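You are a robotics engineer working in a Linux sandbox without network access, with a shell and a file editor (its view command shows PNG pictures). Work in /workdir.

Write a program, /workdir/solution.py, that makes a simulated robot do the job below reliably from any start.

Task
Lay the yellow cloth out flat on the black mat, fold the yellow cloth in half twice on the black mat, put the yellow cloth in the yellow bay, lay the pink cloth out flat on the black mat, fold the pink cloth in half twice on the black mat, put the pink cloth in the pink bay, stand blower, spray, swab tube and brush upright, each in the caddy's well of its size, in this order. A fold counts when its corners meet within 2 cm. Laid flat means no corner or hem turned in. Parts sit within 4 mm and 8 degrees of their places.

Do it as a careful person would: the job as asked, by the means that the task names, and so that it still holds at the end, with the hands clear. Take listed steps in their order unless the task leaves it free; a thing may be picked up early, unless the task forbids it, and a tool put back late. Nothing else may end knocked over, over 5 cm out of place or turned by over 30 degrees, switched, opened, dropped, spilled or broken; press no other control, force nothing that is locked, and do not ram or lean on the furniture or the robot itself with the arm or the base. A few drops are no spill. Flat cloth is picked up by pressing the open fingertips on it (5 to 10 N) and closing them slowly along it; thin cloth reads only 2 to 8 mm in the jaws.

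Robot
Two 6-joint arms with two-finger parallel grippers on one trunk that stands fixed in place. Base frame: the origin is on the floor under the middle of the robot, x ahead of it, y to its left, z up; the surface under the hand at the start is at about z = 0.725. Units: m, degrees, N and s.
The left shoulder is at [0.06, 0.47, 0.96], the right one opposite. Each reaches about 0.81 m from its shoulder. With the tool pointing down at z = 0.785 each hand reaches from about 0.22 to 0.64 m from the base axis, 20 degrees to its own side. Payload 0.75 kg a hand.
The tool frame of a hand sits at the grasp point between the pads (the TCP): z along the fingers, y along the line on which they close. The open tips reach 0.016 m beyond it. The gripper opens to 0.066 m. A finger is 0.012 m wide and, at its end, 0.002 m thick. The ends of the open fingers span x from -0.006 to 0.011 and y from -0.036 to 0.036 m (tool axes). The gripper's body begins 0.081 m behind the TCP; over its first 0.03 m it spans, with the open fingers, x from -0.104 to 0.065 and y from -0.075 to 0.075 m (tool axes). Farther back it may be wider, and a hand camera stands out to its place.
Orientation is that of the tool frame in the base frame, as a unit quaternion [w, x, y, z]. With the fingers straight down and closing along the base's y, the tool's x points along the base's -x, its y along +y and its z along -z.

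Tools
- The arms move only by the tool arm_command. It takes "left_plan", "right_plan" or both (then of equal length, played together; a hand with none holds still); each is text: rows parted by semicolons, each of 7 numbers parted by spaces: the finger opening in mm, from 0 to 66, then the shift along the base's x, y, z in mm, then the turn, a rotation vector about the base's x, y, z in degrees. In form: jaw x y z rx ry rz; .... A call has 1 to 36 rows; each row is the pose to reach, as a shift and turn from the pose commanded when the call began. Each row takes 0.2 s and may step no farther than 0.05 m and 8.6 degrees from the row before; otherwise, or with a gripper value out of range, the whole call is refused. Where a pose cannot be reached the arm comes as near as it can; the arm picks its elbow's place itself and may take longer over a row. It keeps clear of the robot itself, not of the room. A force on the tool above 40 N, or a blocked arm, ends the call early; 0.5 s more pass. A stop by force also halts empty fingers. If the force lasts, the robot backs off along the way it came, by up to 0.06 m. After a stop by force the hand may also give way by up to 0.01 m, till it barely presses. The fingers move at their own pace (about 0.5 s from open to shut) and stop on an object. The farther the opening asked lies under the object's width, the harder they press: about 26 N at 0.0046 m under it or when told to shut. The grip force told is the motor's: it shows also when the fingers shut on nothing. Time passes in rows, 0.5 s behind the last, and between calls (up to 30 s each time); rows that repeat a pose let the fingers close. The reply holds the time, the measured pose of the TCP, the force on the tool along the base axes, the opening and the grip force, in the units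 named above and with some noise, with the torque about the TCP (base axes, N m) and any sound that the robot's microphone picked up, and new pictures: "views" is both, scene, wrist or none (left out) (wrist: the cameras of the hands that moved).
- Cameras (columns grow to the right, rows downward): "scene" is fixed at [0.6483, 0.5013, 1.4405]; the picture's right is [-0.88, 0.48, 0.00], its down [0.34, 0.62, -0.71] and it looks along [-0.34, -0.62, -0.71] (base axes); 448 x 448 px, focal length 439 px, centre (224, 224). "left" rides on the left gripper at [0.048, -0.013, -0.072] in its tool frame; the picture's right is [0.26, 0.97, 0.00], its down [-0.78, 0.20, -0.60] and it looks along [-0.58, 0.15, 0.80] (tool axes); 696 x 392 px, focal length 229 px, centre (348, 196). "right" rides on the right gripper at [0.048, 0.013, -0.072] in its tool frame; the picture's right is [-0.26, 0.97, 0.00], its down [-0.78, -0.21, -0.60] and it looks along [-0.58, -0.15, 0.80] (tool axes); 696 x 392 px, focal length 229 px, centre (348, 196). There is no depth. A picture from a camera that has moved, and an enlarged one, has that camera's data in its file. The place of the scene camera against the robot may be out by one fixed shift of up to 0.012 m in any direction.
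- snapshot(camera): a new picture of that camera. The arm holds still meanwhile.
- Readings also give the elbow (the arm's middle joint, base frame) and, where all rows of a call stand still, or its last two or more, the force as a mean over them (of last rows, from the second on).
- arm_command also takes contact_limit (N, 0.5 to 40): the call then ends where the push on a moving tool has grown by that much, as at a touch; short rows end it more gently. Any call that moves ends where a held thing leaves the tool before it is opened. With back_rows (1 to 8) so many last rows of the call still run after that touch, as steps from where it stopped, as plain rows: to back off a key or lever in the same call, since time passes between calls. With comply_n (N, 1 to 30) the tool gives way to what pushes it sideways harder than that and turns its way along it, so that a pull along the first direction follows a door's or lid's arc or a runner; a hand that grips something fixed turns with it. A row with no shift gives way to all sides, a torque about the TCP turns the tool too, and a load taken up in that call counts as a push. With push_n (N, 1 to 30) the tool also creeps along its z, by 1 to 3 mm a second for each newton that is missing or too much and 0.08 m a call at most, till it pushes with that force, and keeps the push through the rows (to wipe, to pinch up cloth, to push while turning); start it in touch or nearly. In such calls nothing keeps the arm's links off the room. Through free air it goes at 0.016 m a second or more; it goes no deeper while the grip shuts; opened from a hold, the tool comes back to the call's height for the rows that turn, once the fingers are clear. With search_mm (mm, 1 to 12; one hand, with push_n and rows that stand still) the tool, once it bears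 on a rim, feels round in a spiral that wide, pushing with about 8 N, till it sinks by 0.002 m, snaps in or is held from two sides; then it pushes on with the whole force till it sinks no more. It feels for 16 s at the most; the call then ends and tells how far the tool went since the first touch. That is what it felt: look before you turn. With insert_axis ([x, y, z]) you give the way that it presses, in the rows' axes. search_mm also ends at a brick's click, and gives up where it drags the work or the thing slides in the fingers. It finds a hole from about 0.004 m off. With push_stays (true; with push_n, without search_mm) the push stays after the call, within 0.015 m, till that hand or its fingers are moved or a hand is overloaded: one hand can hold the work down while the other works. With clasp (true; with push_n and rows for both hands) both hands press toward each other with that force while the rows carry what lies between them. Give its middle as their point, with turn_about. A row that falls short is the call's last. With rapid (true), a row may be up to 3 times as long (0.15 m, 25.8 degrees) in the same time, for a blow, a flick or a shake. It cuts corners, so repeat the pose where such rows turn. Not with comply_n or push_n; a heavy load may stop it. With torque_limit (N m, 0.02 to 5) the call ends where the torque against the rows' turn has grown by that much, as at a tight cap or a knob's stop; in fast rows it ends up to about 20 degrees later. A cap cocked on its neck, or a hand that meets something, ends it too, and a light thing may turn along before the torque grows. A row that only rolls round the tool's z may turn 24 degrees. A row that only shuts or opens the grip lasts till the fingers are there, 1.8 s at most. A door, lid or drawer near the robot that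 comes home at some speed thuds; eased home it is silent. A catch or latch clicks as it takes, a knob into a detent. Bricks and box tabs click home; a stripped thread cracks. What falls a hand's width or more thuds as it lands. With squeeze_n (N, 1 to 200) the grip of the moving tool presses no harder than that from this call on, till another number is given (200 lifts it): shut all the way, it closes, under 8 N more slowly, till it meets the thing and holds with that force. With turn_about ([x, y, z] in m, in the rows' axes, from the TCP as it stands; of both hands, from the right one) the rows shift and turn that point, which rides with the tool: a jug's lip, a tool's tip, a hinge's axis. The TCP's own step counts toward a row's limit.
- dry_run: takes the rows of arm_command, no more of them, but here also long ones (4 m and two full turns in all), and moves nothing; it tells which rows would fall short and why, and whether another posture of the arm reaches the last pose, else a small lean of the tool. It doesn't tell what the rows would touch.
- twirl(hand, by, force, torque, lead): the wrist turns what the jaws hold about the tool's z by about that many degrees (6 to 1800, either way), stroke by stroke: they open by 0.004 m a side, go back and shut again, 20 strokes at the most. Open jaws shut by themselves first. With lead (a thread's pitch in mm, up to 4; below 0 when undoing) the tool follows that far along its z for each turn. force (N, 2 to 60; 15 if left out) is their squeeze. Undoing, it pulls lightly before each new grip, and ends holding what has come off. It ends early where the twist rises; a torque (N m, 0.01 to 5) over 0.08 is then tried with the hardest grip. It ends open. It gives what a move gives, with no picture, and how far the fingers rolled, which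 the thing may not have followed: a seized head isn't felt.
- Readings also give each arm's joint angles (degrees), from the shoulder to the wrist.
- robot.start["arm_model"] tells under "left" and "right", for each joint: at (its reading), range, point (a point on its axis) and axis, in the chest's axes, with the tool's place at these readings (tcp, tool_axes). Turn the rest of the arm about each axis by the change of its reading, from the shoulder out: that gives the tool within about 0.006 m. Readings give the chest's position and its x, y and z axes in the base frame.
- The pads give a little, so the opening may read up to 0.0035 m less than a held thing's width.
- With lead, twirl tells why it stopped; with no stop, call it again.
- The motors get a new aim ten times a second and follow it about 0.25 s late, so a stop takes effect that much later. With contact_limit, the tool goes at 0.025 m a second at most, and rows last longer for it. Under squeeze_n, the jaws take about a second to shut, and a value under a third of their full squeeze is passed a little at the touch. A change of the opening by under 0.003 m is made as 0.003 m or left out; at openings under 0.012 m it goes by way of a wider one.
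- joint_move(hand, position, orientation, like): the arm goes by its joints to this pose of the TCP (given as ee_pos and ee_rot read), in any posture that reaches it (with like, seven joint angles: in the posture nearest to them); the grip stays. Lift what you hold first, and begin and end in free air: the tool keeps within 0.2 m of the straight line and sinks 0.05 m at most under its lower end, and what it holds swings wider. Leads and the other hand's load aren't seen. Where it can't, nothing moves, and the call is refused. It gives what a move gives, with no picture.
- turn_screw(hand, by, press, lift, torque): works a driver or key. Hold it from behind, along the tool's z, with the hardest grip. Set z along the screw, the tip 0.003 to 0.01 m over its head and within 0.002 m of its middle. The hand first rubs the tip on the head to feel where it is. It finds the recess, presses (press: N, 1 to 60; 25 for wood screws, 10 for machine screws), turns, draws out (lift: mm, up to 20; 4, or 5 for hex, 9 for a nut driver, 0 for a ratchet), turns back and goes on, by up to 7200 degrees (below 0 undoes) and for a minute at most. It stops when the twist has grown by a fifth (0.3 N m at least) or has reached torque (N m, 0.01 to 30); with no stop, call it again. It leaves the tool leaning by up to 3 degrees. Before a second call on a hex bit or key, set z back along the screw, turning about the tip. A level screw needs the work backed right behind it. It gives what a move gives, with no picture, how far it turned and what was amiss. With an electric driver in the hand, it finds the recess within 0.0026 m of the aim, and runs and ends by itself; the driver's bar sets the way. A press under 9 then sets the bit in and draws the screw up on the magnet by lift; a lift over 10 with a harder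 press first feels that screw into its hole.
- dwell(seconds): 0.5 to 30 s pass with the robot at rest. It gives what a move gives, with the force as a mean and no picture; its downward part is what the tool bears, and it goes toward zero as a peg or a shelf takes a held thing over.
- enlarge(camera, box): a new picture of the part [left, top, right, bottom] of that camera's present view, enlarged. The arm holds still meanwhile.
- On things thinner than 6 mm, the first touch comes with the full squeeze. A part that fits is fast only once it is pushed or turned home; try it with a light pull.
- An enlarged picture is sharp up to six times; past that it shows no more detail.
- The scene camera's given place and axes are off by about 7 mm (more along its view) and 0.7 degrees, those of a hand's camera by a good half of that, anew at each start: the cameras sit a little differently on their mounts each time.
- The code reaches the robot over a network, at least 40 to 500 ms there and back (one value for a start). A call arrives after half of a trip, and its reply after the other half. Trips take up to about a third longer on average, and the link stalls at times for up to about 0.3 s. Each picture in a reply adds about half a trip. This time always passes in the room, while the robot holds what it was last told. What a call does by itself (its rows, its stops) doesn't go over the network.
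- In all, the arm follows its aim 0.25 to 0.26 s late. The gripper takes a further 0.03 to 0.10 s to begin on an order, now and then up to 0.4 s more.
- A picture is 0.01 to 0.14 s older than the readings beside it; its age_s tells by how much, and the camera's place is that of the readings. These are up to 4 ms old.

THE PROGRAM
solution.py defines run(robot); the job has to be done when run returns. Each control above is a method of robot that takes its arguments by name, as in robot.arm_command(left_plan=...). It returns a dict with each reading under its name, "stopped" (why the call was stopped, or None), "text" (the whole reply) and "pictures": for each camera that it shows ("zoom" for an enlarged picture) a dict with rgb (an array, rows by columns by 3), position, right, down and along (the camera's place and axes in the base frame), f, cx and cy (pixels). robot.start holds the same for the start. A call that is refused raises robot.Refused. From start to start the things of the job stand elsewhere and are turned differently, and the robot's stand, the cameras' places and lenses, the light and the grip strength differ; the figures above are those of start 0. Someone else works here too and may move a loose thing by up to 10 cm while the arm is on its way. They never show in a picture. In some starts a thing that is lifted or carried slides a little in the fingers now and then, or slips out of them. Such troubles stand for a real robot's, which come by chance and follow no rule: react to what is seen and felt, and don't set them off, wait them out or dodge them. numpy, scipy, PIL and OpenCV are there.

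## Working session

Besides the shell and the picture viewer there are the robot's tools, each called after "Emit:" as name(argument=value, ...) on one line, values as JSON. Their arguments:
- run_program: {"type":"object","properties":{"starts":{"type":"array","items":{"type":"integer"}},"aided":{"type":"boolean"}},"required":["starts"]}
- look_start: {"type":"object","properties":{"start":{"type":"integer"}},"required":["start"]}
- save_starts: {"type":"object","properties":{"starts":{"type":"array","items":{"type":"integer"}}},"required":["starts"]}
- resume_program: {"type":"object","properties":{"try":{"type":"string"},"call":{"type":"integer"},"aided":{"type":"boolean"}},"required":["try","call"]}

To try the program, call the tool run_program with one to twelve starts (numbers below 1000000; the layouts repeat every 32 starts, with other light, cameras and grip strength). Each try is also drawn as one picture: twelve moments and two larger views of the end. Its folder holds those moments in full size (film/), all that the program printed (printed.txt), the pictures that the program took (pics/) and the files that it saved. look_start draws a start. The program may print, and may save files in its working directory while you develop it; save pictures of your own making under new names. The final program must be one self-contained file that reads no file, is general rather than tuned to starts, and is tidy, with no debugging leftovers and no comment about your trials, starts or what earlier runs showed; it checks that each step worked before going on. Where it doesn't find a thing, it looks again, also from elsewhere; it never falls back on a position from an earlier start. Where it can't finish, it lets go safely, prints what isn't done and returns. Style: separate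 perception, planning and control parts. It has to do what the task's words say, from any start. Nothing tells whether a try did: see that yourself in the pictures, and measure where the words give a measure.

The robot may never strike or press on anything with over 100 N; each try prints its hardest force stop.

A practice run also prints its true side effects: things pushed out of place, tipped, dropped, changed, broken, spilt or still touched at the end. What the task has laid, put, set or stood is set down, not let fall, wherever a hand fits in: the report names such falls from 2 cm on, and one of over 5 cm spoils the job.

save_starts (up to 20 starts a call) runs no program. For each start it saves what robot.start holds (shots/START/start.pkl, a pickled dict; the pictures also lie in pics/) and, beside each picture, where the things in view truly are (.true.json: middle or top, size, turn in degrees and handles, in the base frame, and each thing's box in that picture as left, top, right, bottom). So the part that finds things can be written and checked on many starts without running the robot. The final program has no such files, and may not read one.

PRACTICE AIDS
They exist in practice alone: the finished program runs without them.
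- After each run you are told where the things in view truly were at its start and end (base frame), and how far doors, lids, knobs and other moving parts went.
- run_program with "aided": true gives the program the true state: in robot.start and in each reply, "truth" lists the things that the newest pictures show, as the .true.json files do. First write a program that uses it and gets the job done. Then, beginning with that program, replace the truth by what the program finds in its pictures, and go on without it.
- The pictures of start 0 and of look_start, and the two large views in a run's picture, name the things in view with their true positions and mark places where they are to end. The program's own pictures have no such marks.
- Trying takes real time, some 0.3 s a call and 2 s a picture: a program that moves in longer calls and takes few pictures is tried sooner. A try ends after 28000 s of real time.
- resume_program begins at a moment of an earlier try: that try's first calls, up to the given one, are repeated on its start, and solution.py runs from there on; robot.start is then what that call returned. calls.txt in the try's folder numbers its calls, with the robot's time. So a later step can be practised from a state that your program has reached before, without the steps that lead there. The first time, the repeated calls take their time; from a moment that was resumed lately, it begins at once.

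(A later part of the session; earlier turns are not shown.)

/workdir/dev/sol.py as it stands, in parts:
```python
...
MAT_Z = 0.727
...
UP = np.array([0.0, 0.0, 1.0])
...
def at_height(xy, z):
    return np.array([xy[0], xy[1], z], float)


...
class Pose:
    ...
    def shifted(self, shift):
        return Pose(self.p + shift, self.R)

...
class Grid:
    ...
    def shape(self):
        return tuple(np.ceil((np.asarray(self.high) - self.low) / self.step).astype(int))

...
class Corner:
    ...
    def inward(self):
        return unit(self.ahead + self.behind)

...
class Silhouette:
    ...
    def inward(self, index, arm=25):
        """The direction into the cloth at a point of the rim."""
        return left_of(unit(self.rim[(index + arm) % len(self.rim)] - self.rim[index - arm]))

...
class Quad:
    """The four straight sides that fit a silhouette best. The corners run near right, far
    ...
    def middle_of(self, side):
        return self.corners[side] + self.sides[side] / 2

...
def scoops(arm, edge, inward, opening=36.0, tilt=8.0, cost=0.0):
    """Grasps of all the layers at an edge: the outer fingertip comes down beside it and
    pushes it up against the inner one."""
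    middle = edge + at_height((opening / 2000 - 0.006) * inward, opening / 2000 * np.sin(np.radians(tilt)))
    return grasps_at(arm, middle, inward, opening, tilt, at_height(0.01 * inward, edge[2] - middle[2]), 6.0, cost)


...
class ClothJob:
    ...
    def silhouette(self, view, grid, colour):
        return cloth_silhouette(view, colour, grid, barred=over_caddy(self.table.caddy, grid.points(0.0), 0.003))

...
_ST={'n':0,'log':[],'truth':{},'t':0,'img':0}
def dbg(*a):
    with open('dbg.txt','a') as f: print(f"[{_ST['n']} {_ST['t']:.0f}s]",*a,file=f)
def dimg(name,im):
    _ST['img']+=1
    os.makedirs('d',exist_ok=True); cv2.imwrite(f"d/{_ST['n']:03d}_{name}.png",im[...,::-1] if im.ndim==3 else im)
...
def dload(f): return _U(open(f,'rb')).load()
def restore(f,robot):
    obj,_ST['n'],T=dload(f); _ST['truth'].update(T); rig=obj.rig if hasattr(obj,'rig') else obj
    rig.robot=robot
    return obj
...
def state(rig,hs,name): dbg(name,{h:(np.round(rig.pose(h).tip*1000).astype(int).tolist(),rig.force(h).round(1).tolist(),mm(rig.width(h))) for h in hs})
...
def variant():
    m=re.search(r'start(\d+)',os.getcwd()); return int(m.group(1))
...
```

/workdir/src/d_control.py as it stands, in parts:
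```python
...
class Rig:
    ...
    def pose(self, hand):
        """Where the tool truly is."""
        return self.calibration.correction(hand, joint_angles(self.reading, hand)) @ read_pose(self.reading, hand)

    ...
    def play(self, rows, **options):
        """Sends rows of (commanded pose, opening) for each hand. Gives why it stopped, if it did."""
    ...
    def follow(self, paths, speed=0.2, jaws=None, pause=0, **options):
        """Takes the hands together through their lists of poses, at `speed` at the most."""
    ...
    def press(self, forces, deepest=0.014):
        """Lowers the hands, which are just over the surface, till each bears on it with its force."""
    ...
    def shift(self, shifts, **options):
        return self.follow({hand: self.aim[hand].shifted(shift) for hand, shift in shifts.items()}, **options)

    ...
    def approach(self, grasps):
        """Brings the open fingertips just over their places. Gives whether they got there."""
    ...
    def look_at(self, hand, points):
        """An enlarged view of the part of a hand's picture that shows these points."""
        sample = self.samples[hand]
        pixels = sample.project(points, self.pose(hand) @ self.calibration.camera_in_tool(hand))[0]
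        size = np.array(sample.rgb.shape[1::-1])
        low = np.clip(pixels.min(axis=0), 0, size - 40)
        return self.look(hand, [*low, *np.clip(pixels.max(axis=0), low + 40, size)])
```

```bash
cd /workdir && cat dev/dbg.py; cat src/b_perception2.py; for s in 18 19 20 22 23 25 26; do echo == $s; grep -E "^ *[0-9.]* *(strip|packet|PAIRS|REL|STOP|SET DOWN|UNFIN)" runs/050_start$s/dbg.txt | cut -c1-200; done
```

```text
import pickle, time, os, traceback
np.set_printoptions(precision=4,suppress=True,linewidth=200)
_ST={'n':0,'log':[],'truth':{},'t':0,'img':0}
def dbg(*a):
    with open('dbg.txt','a') as f: print(f"[{_ST['n']} {_ST['t']:.0f}s]",*a,file=f)
def dimg(name,im):
    _ST['img']+=1
    os.makedirs('d',exist_ok=True); cv2.imwrite(f"d/{_ST['n']:03d}_{name}.png",im[...,::-1] if im.ndim==3 else im)
def dsave(name,obj):
    os.makedirs('d',exist_ok=True); pickle.dump(obj,open(f"d/{_ST['n']:03d}_{name}.pkl",'wb'))
def _truth(r):
    T=r.get('truth')
    if isinstance(T,dict): T=T.get('things',[])
    for t in T or []: _ST['truth'][t['name']]=t
def truth(n): return _ST['truth'].get(n)
class Tap:
    def __init__(s,robot): s._r=robot; s.start=robot.start; s.Refused=robot.Refused; _truth(robot.start)
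    def __getattr__(s,n):
        f=getattr(s._r,n)
        def g(**k):
            t=time.time()
            try: r=f(**k)
            except Exception as e:
                _ST['n']+=1; dbg('REFUSED',n,e); raise
            _ST['n']+=1; _ST['t']=r.get('time',_ST['t']); _truth(r)
            _ST['log'].append((_ST['n'],n,k,{a:b for a,b in r.items() if a!='pictures'},time.time()-t))
            return r
        return g
def checkpoint(obj,name=''):
    """state for resume_program"""
    rig=obj.rig if hasattr(obj,'rig') else obj
    robot=rig.robot; rig.robot=None
    os.makedirs('ck',exist_ok=True); pickle.dump((obj,_ST['n'],_ST['truth']),open(f"ck/{_ST['n']:03d}{name}.pkl",'wb')); rig.robot=robot
class _U(pickle.Unpickler):
    def find_class(s,m,n):
        if n in globals() and isinstance(globals()[n],type) and not m.startswith(('numpy','scipy','builtins')): return globals()[n]
        return super().find_class(m,n)
def dload(f): return _U(open(f,'rb')).load()
def restore(f,robot):
    obj,_ST['n'],T=dload(f); _ST['truth'].update(T); rig=obj.rig if hasattr(obj,'rig') else obj
    rig.robot=robot
    return obj
def wrap_run(f):
    def run(robot):
        import sys,types
        m=sys.modules.get(Pose.__module__)
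        if m is None or getattr(m,'Pose',None) is not Pose:
            m=types.ModuleType(Pose.__module__); m.__dict__.update(globals()); sys.modules[Pose.__module__]=m
        t=time.time()
        try: f(Tap(robot))
        except Exception:
            dbg(traceback.format_exc()); raise
        finally:
            dbg('real time %.0f cpu %.0f'%(time.time()-t,time.process_time())); pickle.dump(_ST['log'],open('log.pkl','wb'))
    return run
def mm(v): return np.round(np.array(v,float)*1000,1).tolist()
def state(rig,hs,name): dbg(name,{h:(np.round(rig.pose(h).tip*1000).astype(int).tolist(),rig.force(h).round(1).tolist(),mm(rig.width(h))) for h in hs})
def true_corners(rig,colour=None):
    t=truth((colour or _ST.get('cloth','yellow'))+' cloth'); m=truth('black mat')
    if not t or not m: return None
    c=np.array(t['own_corners']); x,y,a=rig.calibration.values['mat','place']
    c[:,:2]=(c[:,:2]-m['top'][:2])@about_z(np.degrees(a))[:2,:2].T+[x,y]; return c
def spread_of(colour):
    t=truth(colour+' cloth')
    if t:
        c=np.array(t['own_corners']); c=c[np.argsort(c[:,2])]; dbg('REL',np.round((c-c[0])[1:]*1000).astype(int).tolist(),'max %.0f'%(1000*max(norm(a-b) for a in c for b in c)),t['centre'],t['top_z'])
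def report(job,S):
    t=truth(job.colour+' cloth'); _ST['tc']=true_corners(job.rig,job.colour)
    dbg('see',job.colour,'area %.2f'%(S.area/CLOTH_SIDE**2),*(('open',t['lies_open'],'top',t['top_z']) if t else ()))
    if t and S.area<0.58*CLOTH_SIDE**2:
        c=np.array(t['own_corners']); D=sorted((norm(c[i]-c[j]),i,j) for i in range(4) for j in range(i))
        if D[5][0]<0.06: spread_of(job.colour)
        elif D[1][0]<0.05: dbg('PAIRS',[np.round((c[i]-c[j])*np.sign(c[i][2]-c[j][2])*1000).astype(int).tolist() for _,i,j in D[:2]])
    dsave('see',(S.view,S.grid,dict(_ST['truth'])))
def draw(S,view,name,marks=(),dots=()):
    g=Grid(S.centre-0.2,S.centre+0.2,0.001); im,k=g.sample(view,view.rgb,CLOTH_Z); im[~k]//=3; im=im.copy()
    P=lambda p: tuple(int(round(v)) for v in g.cells(p)[::-1])
    for c in S.corners:
        cv2.putText(im,f'{c.angle:.0f}/{c.crookedness*1000:.1f}',P(c.point-0.016*c.inward+[0.004,-0.025]),0,0.42,(0,200,255),1)
    if _ST.get('tc') is not None:
        for i,c in enumerate(_ST['tc']): cv2.circle(im,P(c),4,(0,255,0),2)
    for a,b in marks: cv2.line(im,P(a),P(b),(255,0,0),3)
    for p in dots: cv2.circle(im,P(p),3,(255,255,255),-1)
    dimg(name,im)
def show(S,name,grasps,handles=None):
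    draw(S,S.view,name,[g.fingertips for g in grasps.values()],[h.point for h in (handles or {}).values()])
    if grasps: dbg(name,{h:'yaw %.0f lean %.0f'%(wrap(g.yaw),np.degrees(np.arccos(-g.pose.R[2,2]))) for h,g in grasps.items()})
def variant():
    m=re.search(r'start(\d+)',os.getcwd()); return int(m.group(1))
def runno(): return int(os.getcwd().split('/')[-1][:3])
ITEM_NAMES={'blower':'air blower','spray':'screen spray','swab tube':'swab tube','brush':'dusting brush'}
def item_truth(item):
    t=truth(ITEM_NAMES[item.name]); c=truth('cleaning caddy')
    if not t or not c: return None
    a=c['yaw']+90; d=about_z(-a)@(np.array(t['centre'])-c['centre'])+[-item.well_x,-0.026-WELL_ROW,0]
    return 'true',mm(d[:2]),'foot',mm(t['foot_top_z'][0]),'tilt',t['tilt']
def item_error(rig,item,pose,well=None):
    t=truth(ITEM_NAMES[item.name]); c=truth('cleaning caddy')
    if not t or not c: return None
    if well is not None: return item_truth(item)
    C=rig.calibration.place('caddy'); p=C.apply(about_z(-c['yaw']-90)@(np.array(t['centre'])-c['centre'])+[0,-0.026,0])
    return np.round(1000*(pose.p-p)[:2]).astype(int).tolist()
def outlined(view,item,pose,well=None):
    im=np.clip(view.rgb*1.4,0,255).astype(np.uint8).copy()
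    if pose is not None:
        for p in view.project(pose.apply(Figure(view,item,pose).edges()[0]))[0]: cv2.circle(im,tuple(int(round(v)) for v in np.clip(p,-1e4,1e4)),1,(255,255,0),-1)
    if well is not None:
        for r in (item.bore,item.bore+WELL_RIM):
            for a in range(0,360,10): cv2.circle(im,tuple(int(round(v)) for v in view.project(at_height(well+r*direction(a),CADDY_TOP))[0]),1,(255,0,255),-1)
    return im


# --------------------------------------------------------------------------------------
# Perception: the cloths
# --------------------------------------------------------------------------------------
@dataclass
class Corner:
    """A convex point of a silhouette, with the directions in which its two edges leave it."""

    point: np.ndarray
    ahead: np.ndarray
    behind: np.ndarray
    crookedness: float
    index: int

    @property
    def inward(self):
        return unit(self.ahead + self.behind)

    @property
    def angle(self):
        return float(np.degrees(np.arccos(np.clip(self.ahead @ self.behind, -1, 1))))


def fit_line(points):
    """Middle, direction (from the first point to the last) and scatter of points on a line."""
    middle = points.mean(axis=0)
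    _, spread, axes = np.linalg.svd(points - middle, full_matrices=False)
    return middle, axes[0] * np.sign(axes[0] @ (points[-1] - points[0])), spread[1] / np.sqrt(len(points))


def crossing(a, along_a, b, along_b):
    return a + along_a * np.linalg.lstsq(np.stack([along_a, -along_b], axis=1), b - a, rcond=None)[0][0]


class Silhouette:
    """The shape of a cloth seen from above. Its rim runs anticlockwise, a point each mm."""

    def __init__(self, grid, mask, known):
        self.grid, self.mask = grid, mask
        cells = max(cv2.findContours(mask.astype(np.uint8), cv2.RETR_EXTERNAL, cv2.CHAIN_APPROX_NONE)[0], key=len)[:, 0, ::-1]
        unknown = cv2.dilate(np.pad(~known, 1, constant_values=True).astype(np.uint8), np.ones((7, 7), np.uint8))[1:-1, 1:-1]
        self.hidden = float(unknown[cells[:, 0], cells[:, 1]].sum() * grid.step)
        rim = ndimage.gaussian_filter1d(grid.places(cells), 1.5, axis=0, mode="wrap")
        if np.sum(rim[:, 0] * np.roll(rim[:, 1], -1) - rim[:, 1] * np.roll(rim[:, 0], -1)) < 0:
            rim = rim[::-1]
        run = np.concatenate([[0], np.cumsum(np.linalg.norm(np.diff(rim, axis=0), axis=1))])
        self.rim = np.stack([np.interp(np.arange(0, run[-1], 0.001), run, rim[:, k]) for k in (0, 1)], axis=1)
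        self.area = float(mask.sum() * grid.step ** 2)
        self.centre = grid.places(np.argwhere(mask).mean(axis=0))
        self.corners = self.find_corners()

    def stretch(self, first, last):
        """The rim's points from one index to another, in that order."""
        return self.rim[np.arange(first, last, 1 if last > first else -1) % len(self.rim)]

    def find_corners(self, arm=22):
        ahead, behind = np.roll(self.rim, -arm, axis=0) - self.rim, self.rim - np.roll(self.rim, arm, axis=0)
        bend = np.arctan2(behind[:, 0] * ahead[:, 1] - behind[:, 1] * ahead[:, 0], (behind * ahead).sum(axis=1))
        peaks = (bend == ndimage.maximum_filter1d(bend, 2 * arm + 1, mode="wrap")) & (bend > np.radians(24))
        corners = []
        for index in np.flatnonzero(peaks):
            (a, ahead, off_a), (b, behind, off_b) = (fit_line(self.stretch(index + 5 * way, index + 40 * way)) for way in (1, -1))
            point = crossing(a, ahead, b, behind)
            blunt = norm(point - self.rim[index])
            corners.append(Corner(point if blunt < 0.005 else self.rim[index], ahead, behind,
                                  max(off_a, off_b, 0.2 * blunt), int(index)))
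        return corners

    def inward(self, index, arm=25):
        """The direction into the cloth at a point of the rim."""
        return left_of(unit(self.rim[(index + arm) % len(self.rim)] - self.rim[index - arm]))

    def covers(self, places):
        cells = np.moveaxis(self.grid.cells(places), -1, 0)
        return ndimage.map_coordinates(self.mask.astype(np.uint8), cells.reshape(2, -1), order=0).reshape(cells.shape[1:]) > 0

    def section(self, place, along, reach):
        """From where to where the cloth lies on a line through `place`, within `reach` of it."""
        steps = np.arange(-reach, reach, 0.001)
        runs, count = ndimage.label(self.covers(place + steps[:, None] * along))
        if not count:
            return 0.0, 0.0
        run = steps[runs == runs[np.where(runs > 0, np.abs(steps), np.inf).argmin()]]
        return float(run[0]), float(run[-1])

    def extent(self, along):
        return float((self.rim @ along).min()), float((self.rim @ along).max())


def over_caddy(caddy, places, margin):
    """Whether places lie within a margin round the caddy, whose frame is given."""
    local = (np.asarray(places)[..., :2] - caddy.p[:2]) @ caddy.R[:2, :2]
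    return np.all((local > CADDY_BOX[0] - margin) & (local < CADDY_BOX[1] + margin), axis=-1)


def largest_patch(mask):
    mask = ndimage.binary_fill_holes(cv2.morphologyEx(mask.astype(np.uint8), cv2.MORPH_OPEN, np.ones((3, 3), np.uint8)))
    patches, count = ndimage.label(mask)
    return patches == 1 + np.bincount(patches.ravel(), minlength=2)[1:].argmax()


def cloth_silhouette(view, colour, grid, z=CLOTH_Z, barred=False):
    """The largest patch of the colour outside the barred cells, or None."""
    strength, known = grid.sample(view, colour_strength(view.rgb, colour), z)
    allowed = known & ~np.asarray(barred)
    core = largest_patch((strength > 0.12) & allowed)
    if core.sum() * grid.step ** 2 < 0.003:
        return None
    distance = ndimage.distance_transform_edt(~core) * grid.step
    around = np.median(np.clip(strength[(distance > 0.005) & (distance < 0.015)], -0.12, 0.05))
    mask = (strength > (np.median(strength[core]) + around) / 2) & allowed & (distance < 0.02)
    return Silhouette(grid, largest_patch(mask), known)


class Quad:
    """The four straight sides that fit a silhouette best. The corners run near right, far
    right, far left, near left; side k leads from corner k to the next."""

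    def __init__(self, shape):
        self.shape = shape
        box = cv2.boxPoints(cv2.minAreaRect((1000 * shape.rim).astype(np.float32))).astype(float) / 1000
        box = box[np.argsort([wrap(heading(corner - box.mean(axis=0))) for corner in box])]
        sides = [self.fit_side(start, end) for start, end in zip(box, np.roll(box, -1, axis=0))]
        self.corners = np.array([crossing(*sides[k - 1], *sides[k]) for k in range(4)])
        self.centre = self.corners.mean(axis=0)
        self.sides = np.roll(self.corners, -1, axis=0) - self.corners
        self.lengths = np.linalg.norm(self.sides, axis=1)
        depth = np.min([(shape.rim - corner) @ left_of(unit(side)) for corner, side in zip(self.corners, self.sides)], axis=0)
        self.dent, self.bulge = float(depth.max()), float(-depth.min())
        self.blunt = float(np.linalg.norm(shape.rim - self.corners[:, None], axis=2).min(axis=1).max())
        self.skew = abs(norm(self.corners[2] - self.corners[0]) - norm(self.corners[3] - self.corners[1]))

    def fit_side(self, start, end):
        along = unit(end - start)
        run, depth = (self.shape.rim - start) @ along, (self.shape.rim - start) @ left_of(along)
        near = (run > 0.015) & (run < norm(end - start) - 0.015) & (depth < 0.035)
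        if near.sum() < 10:
            return start, along
        line = np.array([0.0, np.median(depth[near])])
        for _ in range(8):
            line = np.polyfit(run[near], depth[near], 1, w=1 / np.hypot(0.002, depth[near] - np.polyval(line, run[near])))
        return start + line[1] * left_of(along), unit(along + line[0] * left_of(along))

    def middle_of(self, side):
        return self.corners[side] + self.sides[side] / 2

    def inward(self, side):
        return left_of(unit(self.sides[side]))

    def margin_on(self, frame, size):
        """How far the cloth keeps inside a rectangle of that size round a frame."""
        return float((size / 2 - np.abs((self.shape.rim - frame.p[:2]) @ frame.R[:2, :2])).min())
== 18
== 19
== 20
== 22
== 23
== 25
== 26
```

```bash
cd /workdir && for s in 18 19 20 22 23 25 26; do echo == $s; grep -E "\] (strip|packet|PAIRS|REL|STOP|SET DOWN|UNFIN)" runs/050_start$s/dbg.txt | sed 's/dent bulge blunt skew margin//' | cut -c1-170; done; cat dev/seq.py dev/crop.py dev/pk.py
```

```text
== 18
[45 73s] STOP None time: 73.1
[47 75s] STOP None time: 74.7
[160 267s] STOP stopped in row 3 (left hand): the held thing left the tool; the commanded pose is now the measured one time: 266.8
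[218 372s] STOP stopped in row 5 (right hand): the held thing left the tool; the commanded pose is now the measured one time: 371.7
[234 397s] PAIRS [[4, 21, 4], [-3, 42, 18]]
[317 544s] PAIRS [[0, 0, 0], [0, -8, 8]]
[317 544s] strip [127.3, 262.6, 133.2, 248.3]  [9.3, 4.3, 12.3, 2.5, 25.6]
[334 570s] PAIRS [[3, -14, 6], [-10, 5, 14]]
[334 570s] packet [143.6, 182.6, 125.3, 117.2]  [6.4, 19.6, 8.6, 30.8, 32.8]
[350 596s] REL [[-46, 114, 15], [-47, 120, 18], [-67, 129, 36]] max 150 [0.337, -0.413, 0.737] 0.766
[410 702s] STOP None time: 701.5
[557 969s] STOP None time: 968.6
[574 996s] STOP None time: 996.3
[575 997s] STOP None time: 997.2
[576 998s] STOP None time: 998.0
[578 1000s] STOP stopped in row 3 (right hand): the force on the tool passed its limit at 54 N (the readings are from after the stop); the commanded pose is now the measu
[612 1057s] STOP None time: 1056.9
[676 1168s] PAIRS [[15, 3, 13], [17, 13, 5]]
[676 1168s] strip [132.5, 261.9, 132.8, 254.0]  [11.8, 2.1, 14.4, 2.1, 29.4]
[692 1194s] REL [[15, 5, 13], [11, -5, 15], [2, 4, 18]] max 20 [0.434, -0.089, 0.732] 0.759
[692 1194s] packet [130.6, 129.4, 134.2, 130.8]  [2.2, 4.4, 3.3, 2.3, 36.1]
[709 1222s] REL [[12, -12, 3], [10, -8, 5], [13, 1, 9]] max 17 [0.506, -0.423, 0.734] 0.755
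== 19
[147 246s] PAIRS [[1, -5, 11], [-11, -15, 10]]
[147 246s] strip [129.0, 260.0, 132.1, 257.1]  [5.5, 4.0, 6.4, 5.1, 28.1]
[161 269s] PAIRS [[-11, 2, 1], [2, -21, 9]]
[161 269s] packet [171.0, 196.8, 115.3, 120.7]  [12.8, 10.9, 22.4, 64.8, 31.3]
[178 297s] REL [[-27, 116, 12], [-38, 100, 13], [-40, 121, 27]] max 130 [0.382, -0.355, 0.739] 0.765
[262 441s] PAIRS [[2, 1, 1], [12, 9, 4]]
[262 441s] strip [129.9, 264.2, 134.2, 251.6]  [4.7, 4.5, 5.9, 0.1, 28.7]
[277 469s] PAIRS [[2, 2, 1], [4, 4, 4]]
[277 469s] packet [134.0, 131.0, 140.9, 131.1]  [10.0, 2.4, 13.0, 12.3, 28.6]
[290 491s] REL [[47, 29, 6], [55, 23, 7], [49, 33, 9]] max 60 [0.557, -0.366, 0.734] 0.747
== 20
[155 252s] PAIRS [[2, 1, 3], [4, 3, 9]]
[155 252s] strip [125.0, 260.6, 130.8, 257.3]  [4.1, 4.1, 5.7, 7.9, 30.6]
[172 280s] REL [[7, -7, 0], [8, -5, 2], [-10, 1, 7]] max 20 [0.392, -0.033, 0.732] 0.746
[172 280s] packet [130.7, 131.5, 131.5, 129.7]  [8.3, 2.1, 11.9, 2.8, 27.5]
[186 304s] REL [[0, 2, 2], [-7, 1, 4], [-12, -14, 7]] max 21 [0.395, -0.376, 0.734] 0.752
[292 487s] PAIRS [[0, -1, 6], [-10, -16, 17]]
[292 487s] strip [132.0, 262.4, 128.6, 257.7]  [4.2, 4.1, 6.4, 2.8, 32.4]
[306 510s] REL [[-8, -9, 9], [2, 4, 10], [0, -6, 14]] max 16 [0.484, -0.035, 0.732] 0.747
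[306 510s] packet [132.9, 139.5, 134.0, 127.2]  [1.7, 2.0, 2.8, 2.7, 26.8]
[319 532s] REL [[-8, -13, 8], [-2, 0, 11], [-4, -16, 12]] max 20 [0.556, -0.371, 0.733] 0.754
== 22
[130 234s] PAIRS [[4, -2, 4], [0, 0, 0]]
[130 234s] strip [129.0, 262.6, 127.2, 254.9]  [5.5, 4.0, 7.3, 4.0, 28.4]
[147 260s] REL [[-1, 0, 2], [-5, 4, 10], [-8, -2, 11]] max 14 [0.395, -0.036, 0.731] 0.749
[147 260s] packet [133.0, 133.9, 127.6, 127.6]  [2.7, 1.5, 4.4, 3.1, 31.8]
[162 286s] REL [[-2, 2, 1], [-13, -12, 10], [-12, -4, 10]] max 20 [0.386, -0.375, 0.733] 0.75
[295 528s] PAIRS [[-1, 14, 9], [14, 18, 5]]
[295 528s] strip [128.8, 264.8, 132.5, 254.3]  [8.6, 1.9, 10.7, 5.3, 27.5]
[310 553s] PAIRS [[5, 9, 4], [-11, -7, 3]]
[310 553s] packet [142.4, 173.3, 131.2, 127.3]  [2.5, 20.8, 3.4, 36.6, 28.5]
[323 577s] REL [[-67, 98, 24], [-75, 90, 28], [-68, 95, 35]] max 122 [0.55, -0.357, 0.737] 0.766
== 23
[129 231s] PAIRS [[-12, -9, 10], [0, -18, 9]]
[129 231s] strip [126.9, 264.9, 131.0, 256.2]  [8.9, 4.2, 10.5, 3.8, 25.6]
[146 261s] REL [[-10, 15, 4], [1, -15, 8], [-2, -5, 9]] max 32 [0.391, -0.036, 0.733] 0.754
[146 261s] packet [132.1, 140.8, 128.3, 129.8]  [10.7, 3.5, 13.3, 4.6, 22.1]
[160 287s] REL [[-12, 1, 2], [3, -17, 6], [1, -15, 6]] max 24 [0.387, -0.38, 0.735] 0.754
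[341 626s] PAIRS [[8, -15, 5], [1, 17, 7]]
[341 626s] strip [131.3, 273.2, 130.3, 259.9]  [14.1, 3.4, 19.0, 2.9, 26.5]
[356 651s] PAIRS [[9, 7, 2], [4, -14, 5]]
[356 651s] packet [207.1, 229.1, 82.5, 133.4]  [15.3, 43.1, 43.0, 120.4, -6.1]
[373 681s] REL [[13, -86, 3], [-29, 88, 9], [-6, 37, 12]] max 179 [0.525, -0.354, 0.745] 0.774
== 25
[132 232s] PAIRS [[4, -5, 4], [4, -4, 10]]
[132 232s] strip [129.3, 263.8, 129.0, 254.7]  [3.7, 1.7, 5.5, 2.3, 26.0]
[150 260s] packet [153.5, 170.0, 124.8, 121.3]  [8.7, 21.0, 15.6, 43.6, 29.9]
[168 289s] REL [[94, -82, 4], [60, 15, 8], [57, 17, 9]] max 125 [0.335, -0.417, 0.736] 0.761
[326 571s] PAIRS [[4, -6, 3], [0, 0, 0]]
[326 571s] strip [129.5, 266.6, 126.5, 254.9]  [11.6, 4.1, 12.8, 3.6, 29.4]
[337 592s] PAIRS [[0, 0, 0], [7, -10, 16]]
[337 592s] packet [150.2, 190.8, 127.5, 122.4]  [3.2, 21.8, 4.5, 52.4, 26.4]
[352 618s] REL [[-64, 114, 10], [-62, 121, 23], [-58, 116, 28]] max 138 [0.496, -0.417, 0.738] 0.77
== 26
[45 93s] STOP stopped in row 15 (right hand): the arm was blocked (hand on the other arm); the commanded pose is now the measured one time: 93.2
[66 141s] STOP None time: 141.2
[75 162s] STOP None time: 161.8
[84 182s] STOP None time: 182.3
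[150 332s] STOP None time: 332.2
[174 383s] STOP None time: 383.4
[200 436s] STOP None time: 435.8
[222 489s] PAIRS [[-1, -7, 13], [2, 1, 17]]
[222 489s] strip [132.5, 264.3, 128.7, 253.8]  [10.0, 2.7, 8.4, 1.9, 29.3]
[235 517s] REL [[-7, 19, 2], [1, -7, 10], [-3, 5, 22]] max 28 [0.344, -0.036, 0.733] 0.752
[235 517s] packet [134.1, 147.9, 126.8, 130.8]  [14.7, 1.7, 13.3, 4.8, 19.0]
[250 549s] REL [[-9, 8, 8], [-1, -6, 11], [-6, -8, 18]] max 21 [0.342, -0.367, 0.734] 0.753
[345 753s] STOP None time: 753.4
[366 793s] STOP stopped in row 4 (right hand): the force on the tool passed its limit at 49 N (the readings are from after the stop); the commanded pose is now the measur
[375 812s] STOP None time: 812.3
[415 901s] PAIRS [[0, 0, 0], [17, -15, 3]]
[415 901s] strip [133.4, 276.1, 126.3, 256.0]  [14.4, 7.9, 16.8, 4.7, 19.6]
[432 935s] PAIRS [[-1, -7, 13], [-18, 12, 7]]
[432 935s] packet [165.1, 187.6, 120.0, 141.8]  [14.5, 16.5, 21.0, 50.9, 3.1]
[445 963s] REL [[-15, 89, 24], [-27, 106, 34], [-35, 89, 40]] max 115 [0.503, -0.349, 0.738] 0.77
"""seq.py size cols imgpat RUN... : pictures of each run in sequence, wrapped"""
import cv2,glob,numpy as np,sys,re
H=int(sys.argv[1]); cols=int(sys.argv[2]); rows=[]
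for n in sys.argv[4:]:
  for r in sorted(glob.glob(f'/workdir/runs/{n}*')):
    ims=[]
    for f in sorted(glob.glob(r+'/d/*.png')):
        if not re.search(sys.argv[3],f.split('/')[-1]): continue
        im=cv2.imread(f); m=min(im.shape[:2]); im=im[(im.shape[0]-m)//2:,(im.shape[1]-m)//2:][:m,:m]; im=cv2.resize(im,(H,H),interpolation=cv2.INTER_AREA)
        cv2.putText(im,r.split('start')[-1]+' '+f.split('/')[-1][:-4],(2,11),0,0.4,(255,255,0),1); ims.append(im)
    if len(ims)<=cols//2: rows+=ims
    else:
        while len(rows)%cols: rows.append(np.zeros((H,H,3),np.uint8))
        rows+=ims
while len(rows)%cols: rows.append(np.zeros((H,H,3),np.uint8))
cv2.imwrite('/workdir/view/a.png',np.vstack([np.hstack(rows[i:i+cols]) for i in range(0,len(rows),cols)]))
"""crop.py mm_per_px cols pkl... : rectified crops around the cloth"""
import sys,glob; sys.path.insert(0,'/workdir/dev')
from sol import *
step=float(sys.argv[1]); cols=int(sys.argv[2]); ims=[]; half=float(os.environ.get('HALF',0.15))
for a in sys.argv[3:]:
  for f in sorted(glob.glob('/workdir/runs/'+a+'*.pkl')):
    z,g,T=dload(f)[:3]; best=None
    for col in ('yellow','pink'):
        S=cloth_silhouette(z,col,g)
        if S and (best is None or norm(S.centre-(g.low+g.high)/2)<norm(best.centre-(g.low+g.high)/2)): best=S; colour=col
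    G=Grid(best.centre-half,best.centre+half,step/1000); im,k=G.sample(z,z.rgb,CLOTH_Z); n=int(2000*half/step)-1
    im=np.clip(im*(200/np.percentile(im.max(2)[G.sample(z,colour_strength(z.rgb,colour),CLOTH_Z)[0]>0.2],80)),0,255).astype(np.uint8)
    t=T.get(colour+' cloth')
    if t:
        c=np.array(t['own_corners']); x,y,a=z.calibration.values['mat','place']; c[:,:2]=(c[:,:2]-T['black mat']['top'][:2])@about_z(np.degrees(a))[:2,:2].T+[x,y]
        for p in c: u=G.cells(p)[::-1].round().astype(int); cv2.circle(im,tuple(map(int,u)),3,(0,255,0),1); cv2.putText(im,'%d'%round(1000*p[2]-727),tuple(map(int,u+[-14,-4])),0,0.4,(0,255,255),1)
    cv2.putText(im,f.split('_start')[1].replace('/d/',' ')[:-4]+(' %.2f'%t['lies_open'] if t else ''),(2,12),0,0.45,(0,255,255),1); ims.append(im[:n,:n])
while len(ims)%cols: ims.append(ims[0]*0)
cv2.imwrite('/workdir/view/a.png',np.vstack([np.hstack(ims[i:i+cols]) for i in range(0,len(ims),cols)])[...,::-1])
"""pk.py scale cols RUN:name:index ... : pick debug pictures"""
import cv2,glob,numpy as np,sys
s=float(sys.argv[1]); cols=int(sys.argv[2]); ims=[]
for a in sys.argv[3:]:
    r,n,k=(a.split(':')+[''])[:3]; fs=sorted(glob.glob(f'/workdir/runs/{r}/d/*{n}*.png')) if not n.startswith('pics') else sorted(glob.glob(f'/workdir/runs/{r}/{n}*.png'))
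    for f in (fs if k=='' else [fs[int(i)] for i in k.split(',') if -len(fs)<=int(i)<len(fs)]):
        im=cv2.resize(cv2.imread(f),None,fx=s,fy=s,interpolation=cv2.INTER_AREA); cv2.putText(im,f.split('start')[1].replace('/d/',' ')[:-4],(2,12),0,0.45,(0,255,255),1); ims.append(im)
H,W=max(i.shape[0] for i in ims),max(i.shape[1] for i in ims); ims=[np.pad(i,((0,H-i.shape[0]),(0,W-i.shape[1]),(0,0))) for i in ims]
while len(ims)%cols: ims.append(ims[0]*0)
cv2.imwrite('/workdir/view/a.png',np.vstack([np.hstack(ims[i:i+cols]) for i in range(0,len(ims),cols)]))
```

```bash
cd /workdir && python3 dev/pk.py 0.8 4 050_start18:strip:0 050_start18:packet:0 050_start19:strip:0 050_start19:packet:0 050_start22:strip:1 050_start22:packet:1 050_start23:strip:1 050_start23:packet:1 050_start25:strip:0 050_start25:packet:0 050_start25:strip:1 050_start25:packet:1; grep -B14 -A3 "\] packet" runs/050_start25/dbg.txt | cut -c1-220 | head -30
```

```text
[115 200s] quad [259.2, 258.0, 255.3, 256.6] dent bulge blunt skew margin [4.3, 1.8, 6.0, 5.8, 18.1]
[115 200s] fold1 {'left': 'yaw -93 lean 16', 'right': 'yaw 87 lean 0'}
[124 215s] pressed {'left': ([412, -50, 730], [-3.5, 5.2, 7.2], 39.8), 'right': ([404, -264, 728], [-4.0, -2.7, 8.4], 39.6)}
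[125 217s] closing error {'left': ([1.1, -4.8, 3.3], [0.0, 0.0, 0.0]), 'right': ([0.8, 0.5, 1.0], [0.0, 0.0, 0.0])}
[125 217s] shut {'left': ([413, -53, 730], [-2.1, 3.0, 6.4], 2.2), 'right': ([406, -263, 728], [-0.9, -1.2, 5.5], 2.2)}
[127 224s] laid {'left': ([298, -52, 747], [0.4, -0.4, 1.1], 2.2), 'right': ([297, -261, 746], [1.6, 0.0, 1.1], 2.2)}
[132 232s] see yellow area 0.52 open 0.49 top 0.741
[132 232s] PAIRS [[4, -5, 4], [4, -4, 10]]
[132 232s] strip [129.3, 263.8, 129.0, 254.7] dent bulge blunt skew margin [3.7, 1.7, 5.5, 2.3, 26.0]
[142 246s] pressed {'right': ([350, -274, 729], [-3.5, -2.0, 6.9], 36.2)}
[143 248s] closing error {'right': ([6.9, -2.0, 1.4], [0.6, 10.0, -2.5])}
[143 248s] shut {'right': ([356, -267, 728], [-1.7, -4.2, 10.0], 2.6)}
[146 254s] laid {'right': ([353, -47, 742], [0.3, -0.3, -1.8], 2.6)}
[150 260s] see yellow area 0.31 open 0.3 top 0.763
[150 260s] packet [153.5, 170.0, 124.8, 121.3] dent bulge blunt skew margin [8.7, 21.0, 15.6, 43.6, 29.9]
[160 275s] pressed {'right': ([358, -167, 731], [-1.8, -1.2, 4.7], 42.2)}
[161 276s] closing error {'right': ([2.9, -4.2, 1.3], [3.1, 9.5, -4.4])}
[161 276s] shut {'right': ([364, -161, 728], [-3.2, -3.5, 8.2], 7.0)}
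--
[316 546s] pressed {'left': ([415, -49, 731], [-2.7, 5.0, 7.5], 39.9), 'right': ([408, -260, 728], [-1.4, -2.4, 8.9], 39.9)}
[317 553s] closing error {'left': ([2.1, -5.3, 3.9], [0.0, 0.0, 0.0]), 'right': ([0.5, 0.3, 0.8], [0.0, 0.0, 0.0])}
[317 553s] shut {'left': ([415, -53, 731], [-0.4, 1.1, 7.1], 2.4), 'right': ([409, -259, 728], [-0.8, -1.3, 8.6], 5.8)}
[319 561s] laid {'left': ([385, -51, 740], [1.9, -3.9, -1.9], 2.4), 'right': ([387, -258, 742], [0.2, -0.9, 1.1], 2.2)}
[324 569s] hidden 0.04
[326 571s] see pink area 0.52 open 0.5 top 0.743
[326 571s] PAIRS [[4, -6, 3], [0, 0, 0]]
[326 571s] strip [129.5, 266.6, 126.5, 254.9] dent bulge blunt skew margin [11.6, 4.1, 12.8, 3.6, 29.4]
[330 578s] pressed {'right': ([442, -272, 729], [-0.2, -1.1, 5.4], 36.0)}
[331 580s] closing error {'right': ([1.2, -7.1, 0.9], [0.3, 10.0, -2.5])}
[331 580s] shut {'right': ([444, -269, 728], [-3.2, -4.2, 11.5], 8.3)}
```

View /workdir/view/a.png

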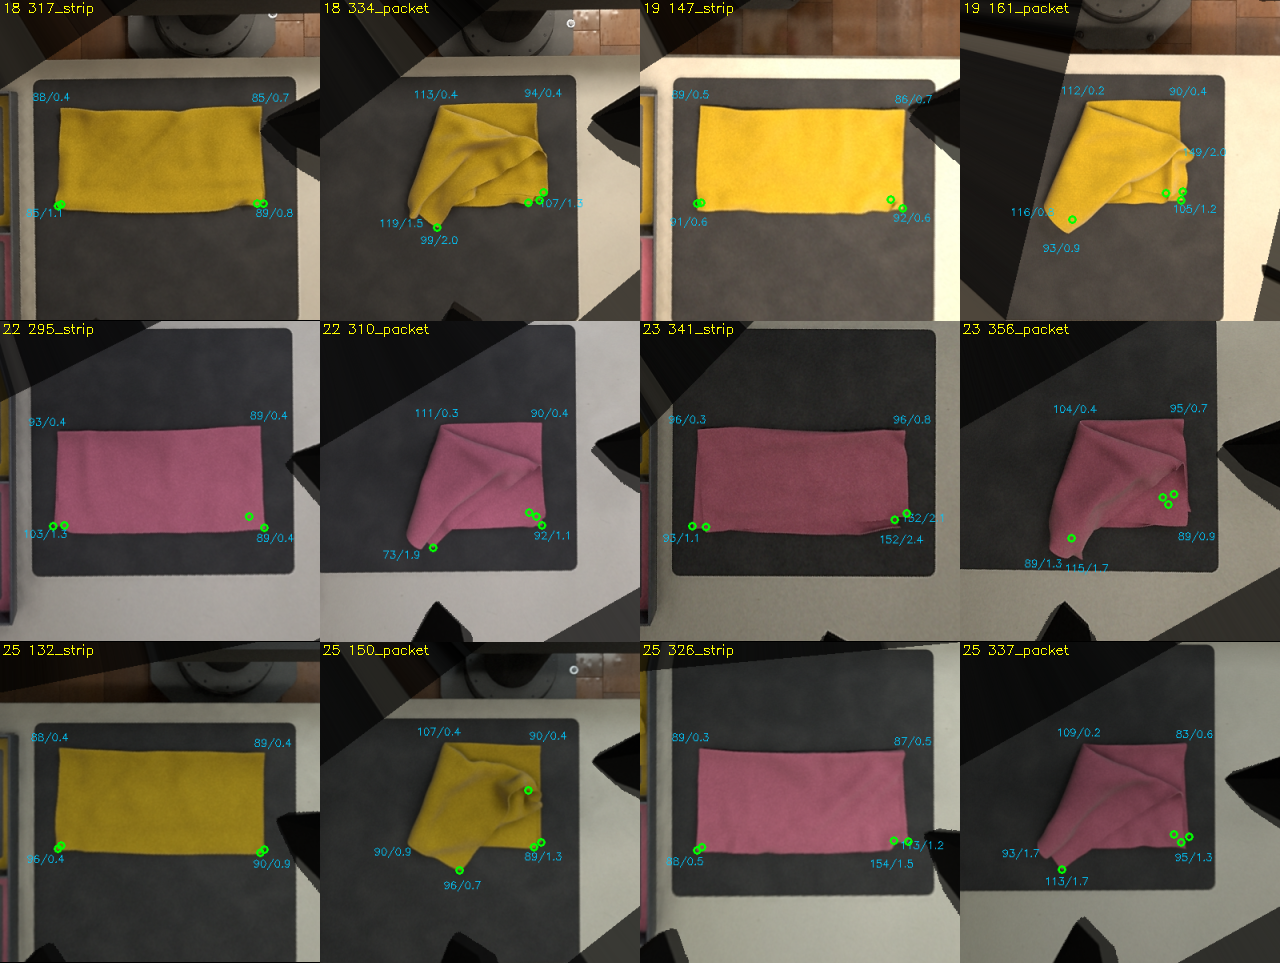

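```bash
cd /workdir && python3 - <<'E'
import re,glob
for f in sorted(glob.glob('runs/0[345]*/dbg.txt')):
    L=open(f).read().split('\n')
    for i,l in enumerate(L):
        if '] strip [' in l:
            blk=[]
            for m in L[i+1:i+16]:
                blk.append(m)
                if '] packet [' in m: break
            else: continue
            g=lambda k:[m.split('] ',1)[1] for m in blk if '] '+k in m]
            try:
                w=re.findall(r'\], ([\d.]+)\)',g('shut')[0])[0]; w2=re.findall(r'\], ([\d.]+)\)',g('laid')[0])[0]
                ce=g('closing')[0].split(':')[1][:40] if g('closing') else ''
                pr=g('pressed')[0].split(':')[1][:42]
            except Exception as e: continue
            print(f[5:-8],L[i-1].split('] ',1)[1][:42].ljust(42),w,w2,pr,ce,(g('REL')+['BAD'])[0].split('max')[-1][:4])
E
```

```text
043_start304 PAIRS [[0, 0, 0], [2, 13, 9]]              2.2 2.2  ([409, -220, 729], [-3.5, -2.4, 6.2], 36.  ([7.4, -6.0, 1.5], [-0.0, 18.0, -2.5])}  15 
050_start18 PAIRS [[0, 0, 0], [0, -8, 8]]              7.2 2.1  ([351, -268, 732], [-2.0, -0.3, 5.4], 36.  ([2.6, -7.7, 4.2], [0.3, 10.0, -2.5])} BAD
050_start18 PAIRS [[15, 3, 13], [17, 13, 5]]           2.3 2.3  ([443, -266, 732], [-1.4, -0.6, 6.3], 35.  ([6.7, -3.6, 7.5], [0.0, 10.0, -2.5])}  20 
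050_start19 PAIRS [[1, -5, 11], [-11, -15, 10]]        9.0 1.9  ([394, -224, 731], [-1.1, -0.7, 6.5], 36.  ([3.8, -7.5, 3.3], [0.4, 10.0, -2.5])} BAD
050_start19 PAIRS [[2, 1, 1], [12, 9, 4]]              8.4 2.5  ([487, -222, 732], [-2.1, -0.7, 6.0], 36.  ([5.1, -9.1, 3.6], [0.4, 10.0, -2.5])} BAD
050_start20 PAIRS [[2, 1, 3], [4, 3, 9]]               2.2 2.2  ([407, -217, 730], [-2.5, -1.4, 5.4], 36.  ([6.4, -0.7, 4.2], [0.2, 10.0, -2.5])}  20 
050_start20 PAIRS [[0, -1, 6], [-10, -16, 17]]         2.7 2.7  ([494, -215, 730], [-5.8, -3.0, 6.9], 36.  ([8.2, -1.8, 2.7], [-0.1, 10.0, -2.5])}  16 
050_start22 PAIRS [[4, -2, 4], [0, 0, 0]]              1.9 1.9  ([397, -220, 730], [-3.6, -1.7, 6.6], 36.  ([5.8, -4.1, 2.7], [0.4, 10.0, -2.5])}  14 
050_start22 PAIRS [[-1, 14, 9], [14, 18, 5]]           1.5 1.5  ([486, -220, 730], [-2.9, -1.3, 5.9], 36.  ([3.5, -9.3, 2.2], [0.4, 10.0, -2.5])} BAD
050_start23 PAIRS [[-12, -9, 10], [0, -18, 9]]         2.1 2.1  ([382, -227, 729], [-2.4, -1.8, 5.7], 35.  ([10.2, 0.2, 5.5], [0.6, 10.0, -2.5])}  32 
050_start23 PAIRS [[8, -15, 5], [1, 17, 7]]            2.4 2.1  ([481, -226, 729], [-4.2, -1.9, 6.0], 36.  ([7.9, -5.4, 1.1], [0.6, 10.0, -2.5])} BAD
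050_start25 PAIRS [[4, -5, 4], [4, -4, 10]]            2.6 2.6  ([350, -274, 729], [-3.5, -2.0, 6.9], 36.  ([6.9, -2.0, 1.4], [0.6, 10.0, -2.5])} BAD
050_start25 PAIRS [[4, -6, 3], [0, 0, 0]]              8.3 1.9  ([442, -272, 729], [-0.2, -1.1, 5.4], 36.  ([1.2, -7.1, 0.9], [0.3, 10.0, -2.5])} BAD
050_start26 PAIRS [[-1, -7, 13], [2, 1, 17]]           7.9 2.5  ([346, -224, 730], [-1.7, -1.0, 5.7], 35.  ([4.0, -7.3, 2.9], [0.4, 10.0, -2.5])}  28 
050_start26 PAIRS [[0, 0, 0], [17, -15, 3]]            1.8 1.8  ([436, -229, 730], [-4.1, -1.8, 6.4], 36.  ([6.3, -4.9, 2.7], [0.7, 10.0, -2.5])} BAD
```

```bash
cd /workdir && grep -c "REL" runs/0[0-4]*/dbg.txt | grep -v ":0" | tr '\n' ' ' | sed 's#runs/##g; s#/dbg.txt##g'; echo; cat dev/x13.py dev/x14.py; cat dev/build.py; ls runs/050_start25/ck runs/050_start22/ck runs/050_start19/ck; cat src/a_geometry.py | head -80
```

```text
038_start200:4 039_start200:4 040_start200:7 041_start200:7 042_start200:7 043_start304:2 
exec(open('/workdir/dev/xlib.py').read())
def fold1(rig,near,kind,opening,m,short,apex,zend=0.014):
    dbg('FOLD',near,kind,opening,m,short,apex)
    (a,n),(b,_)=side(rig,near); (c,_),(d,_)=side(rig,not near)
    G=edge_pinch(rig,(a,n),(b,n),kind,opening,m,least=12 if kind=='hem' else 0)
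    if not G: return
    down(rig,G[0],opening); close(rig,HANDS,opening,G[1]); cl(); peek(rig,'right','shut')
    p=Pair(rig,lean=12 if kind=='hem' else 0); m0=p.now[:2].copy(); m1=(c+d)/2-n*short
    if kind=='par': p.now[4]+=0
    gap=p.now[4]+(0.02 if kind=='par' else 0)
    mid=(m0+m1)/2
    q=m0+(mid-m0)*0.35; p.to(2,x=q[0],y=q[1],z=MAT_Z+apex*0.5,gap=gap,speed=0.12); state(rig,HANDS,'up')
    p.to(2,x=mid[0],y=mid[1],z=MAT_Z+apex,speed=0.12); cl(); shot(rig,'mid',(0.43,-0.05,0.76),80)
    q=m1+(mid-m1)*0.3; p.to(2,x=q[0],y=q[1],z=MAT_Z+apex*0.5,hd=heading(c-d),speed=0.12)
    p.to(2,x=m1[0],y=m1[1],z=MAT_Z+zend,speed=0.1,pause=1); rig.settle(HANDS,0.003,2); state(rig,HANDS,'laid'); cl(); peek(rig,'right','laid'); shot(rig,'laid',(0.43,-0.05,0.76),80)
    let_go(rig,HANDS,opening)
    S=see(rig,(0.44,-0.05),'right','fold'); draw(S,S.view,'fold'); shot(rig,'end',(0.43,-0.05,0.76),80); checkpoint(rig)
def run(robot):
    rig=restore('/workdir/runs/017_start200/ck/192.pkl',robot)
    fold1(rig,*[(True,'par',40,0.0,0.02,0.10),(True,'hem',36,-0.008,0.015,0.10),(False,'par',40,0.0,0.02,0.10),(False,'hem',36,-0.008,0.015,0.10)][(runno()-18)%4])
exec(open('/workdir/dev/xlib.py').read())
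def midfold(rig,opening,inset,lean,sweep):
    dbg('FOLD',opening,inset,lean,sweep)
    (a,n),(b,_)=side(rig,True); (c,_),(d,_)=side(rig,False)
    L,Rr=(a+c)/2,(b+d)/2; u=unit(Rr-L); P={}
    for h,xy,clo in (('left',L+u*inset,heading(c-a)),('right',Rr-u*inset,heading(d-b))):
        tip=at_height(xy,surface(rig,xy)); q=pinching_poses(rig.kinematics[h],tip,clo)[0][1]; P[h]=tip_pose(tip,tool_axes(yaw_of(q),12))
    down(rig,P,opening); close(rig,HANDS,opening); cl()
    yaw={h:yaw_of(P[h]) for h in HANDS}; gap=norm(rig.pose('left').tip-rig.pose('right').tip)
    def go(W,**k):
        return rig.follow({h:[reach_lean(rig.kinematics[h],spin(tip_pose([x,y+sg*g/2,z],tool_axes(-90*sg,12)),[0,1],-l)) for x,y,z,g,l in W] for h,sg in zip(HANDS,(1,-1))},**k)
    m=(L+Rr)/2; A=np.array([*m,MAT_Z+0.01,gap,0]); B=np.array([m[0],m[1],MAT_Z+0.15,gap+0.01,0]); C=np.array([0.52,-0.07,MAT_Z+0.135,gap+0.01,0]); D=np.array([0.37,-0.07,MAT_Z+0.012,gap,lean])
    go(seg(A,B,3),speed=0.1,pause=1); state(rig,HANDS,'up'); cl(); go(seg(B,C,2),speed=0.1,pause=2);  cl(); shot(rig,'hang',(0.5,-0.05,0.78),80)
    go(seg(C,D,6),speed=0.1,pause=1); state(rig,HANDS,'laid'); cl()
    rig.grip({h:16 for h in HANDS},1)
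    E=D+[-sweep,0,0.003,0,0]; go([E,E+[-0.01,0,0.05,0,0]],speed=0.08)
    S=see(rig,(0.44,-0.07),'right','fold',half=0.17); draw(S,S.view,'fold'); shot(rig,'end',(0.43,-0.05,0.76),70); checkpoint(rig)
def run(robot):
    rig=restore('/workdir/runs/017_start200/ck/192.pkl',robot)
    midfold(rig,*[(40,0.02,45,0.03),(30,0.03,30,0.03)][(runno()-22)%2])
"""build.py [exp file]: dev build keeps #dbg lines; 'final' strips them"""
import sys,glob,re
src=''.join(open(f).read() for f in sorted(glob.glob('/workdir/src/*.py')))
mode=sys.argv[1] if len(sys.argv)>1 else 'dev'
if mode=='final':
    out='\n'.join(l for l in src.split('\n') if not l.rstrip().endswith('#dbg'))
    open('/workdir/solution.py','w').write(out)
else:
    out=src+'\n\n'+open('/workdir/dev/dbg.py').read()
    open('/workdir/dev/sol.py','w').write(out)
    if mode=='lib': sys.exit()
    if mode!='dev': out+='\n\n'+open(mode).read()
    out+='\n\nrun=wrap_run(run)\n'
    open('/workdir/solution.py','w').write(out)
runs/050_start19/ck:
126flat.pkl
147strip.pkl
161packet.pkl
178bay.pkl
244flat.pkl
262strip.pkl
277packet.pkl
290bay.pkl

runs/050_start22/ck:
113flat.pkl
130strip.pkl
147packet.pkl
162bay.pkl
280flat.pkl
295strip.pkl
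310packet.pkl
323bay.pkl

runs/050_start25/ck:
115flat.pkl
132strip.pkl
150packet.pkl
168bay.pkl
308flat.pkl
326strip.pkl
337packet.pkl
352bay.pkl
"""Lays out, folds and stows two cloths, then stands four tools in the caddy's wells.

Parts: geometry and kinematics, perception, planning, control, and the job itself.
All places are in the base frame (m), corrected by a calibration that the program
makes at the start from the outlines of the mat and the bays.
"""
import itertools
import re
from dataclasses import dataclass, field, replace

import cv2
import numpy as np
from scipy import ndimage
from scipy.optimize import least_squares
from scipy.spatial.transform import Rotation

HANDS = ("left", "right")

# Sizes of the things of the job.
TABLE_Z = 0.725
MAT_Z = 0.727
MAT_SIZE = np.array([0.3085, 0.3285])
CLOTH_Z = 0.729
BAY_Z = 0.7295
BAY_PITCH = 0.168
BAY_FRAME_INSIDE = 0.135
CADDY_BOX = np.array([[-0.17, -0.138], [0.17, 0.086]])
CADDY_TOP = 0.753
CLOTH_SIDE = 0.254

# Sizes of the gripper.
TIP_REACH = 0.016
FULL_OPEN = 66.0


# --------------------------------------------------------------------------------------
# Geometry and kinematics
# --------------------------------------------------------------------------------------
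UP = np.array([0.0, 0.0, 1.0])


def norm(v):
    return float(np.linalg.norm(v))


def unit(v):
    v = np.asarray(v, float)
    return v / max(norm(v), 1e-12)


def at_height(xy, z):
    return np.array([xy[0], xy[1], z], float)


def heading(v):
    return float(np.degrees(np.arctan2(v[1], v[0])))


def direction(degrees):
    return np.array([np.cos(np.radians(degrees)), np.sin(np.radians(degrees))])


def left_of(v):
    return np.array([-v[1], v[0]])


def wrap(degrees, period=360.0):
    return (degrees + period / 2) % period - period / 2


def turn(vector):
    """Rotation matrix of a rotation vector in radians."""
    return cv2.Rodrigues(np.asarray(vector, float))[0]


def turn_vector(matrix):
    return Rotation.from_matrix(matrix).as_rotvec()


def about_z(degrees):
```

```bash
cd /workdir && cat > dev/x25.py <<'E'
import glob
def peek(rig,name,hand='right'):
    v=rig.look_at(hand,rig.pose(hand).tip+np.array(list(itertools.product((-.035,.035),(-.04,.04),(0,)))))
    dimg(name,cv2.resize(np.clip(v.rgb*1.5,0,255).astype(np.uint8),(400,int(400*v.rgb.shape[0]/v.rgb.shape[1])),interpolation=cv2.INTER_AREA))
def last_strip(job,run,call):
    view,grid,T=dload(f'/workdir/runs/{run}/d/{call:03d}_see.pkl')
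    return Quad(job.silhouette(view,grid,job.colour))
def run(robot):
    name='050_start%d'%variant(); call={25:132,19:147,22:295}[variant()]
    job=restore(f'/workdir/runs/{name}/ck/{call:03d}strip.pkl',robot); rig=job.rig; _ST['cloth']=job.colour
    strip=last_strip(job,name,call); hand='right'; arm=rig.kinematics[hand]
    grasp=scoops(arm, at_height(strip.middle_of(0), MAT_Z), strip.inward(0))[0]; G={hand:grasp}
    rig.approach(G); peek(rig,'over'); rig.follow({hand:grasp.pose.shifted(0.002*UP)},speed=0.05,pause=2); rig.press({hand:grasp.force}); state(rig,G,'pressed'); peek(rig,'pressed')
    c=rig.commanded[hand]
    for share in (0.8,0.6,0.4,0.0):
        rig.play({hand:[(c.shifted((1-share)*grasp.drift),share*grasp.opening)]*(1 if share else 2)}); state(rig,G,'closing'); peek(rig,'c%d'%(10*share))
    rig.aim[hand]=rig.aim[hand].shifted(grasp.drift)
    rig.shift({hand:np.array([0,0.005,0.015])},speed=0.08,pause=1); state(rig,G,'up'); peek(rig,'up')
    rig.shift({hand:np.array([0,0.025,0.02])},speed=0.08,pause=1); state(rig,G,'up'); peek(rig,'up2')
E
python3 dev/build.py dev/x25.py
```

```text
(no output)
```

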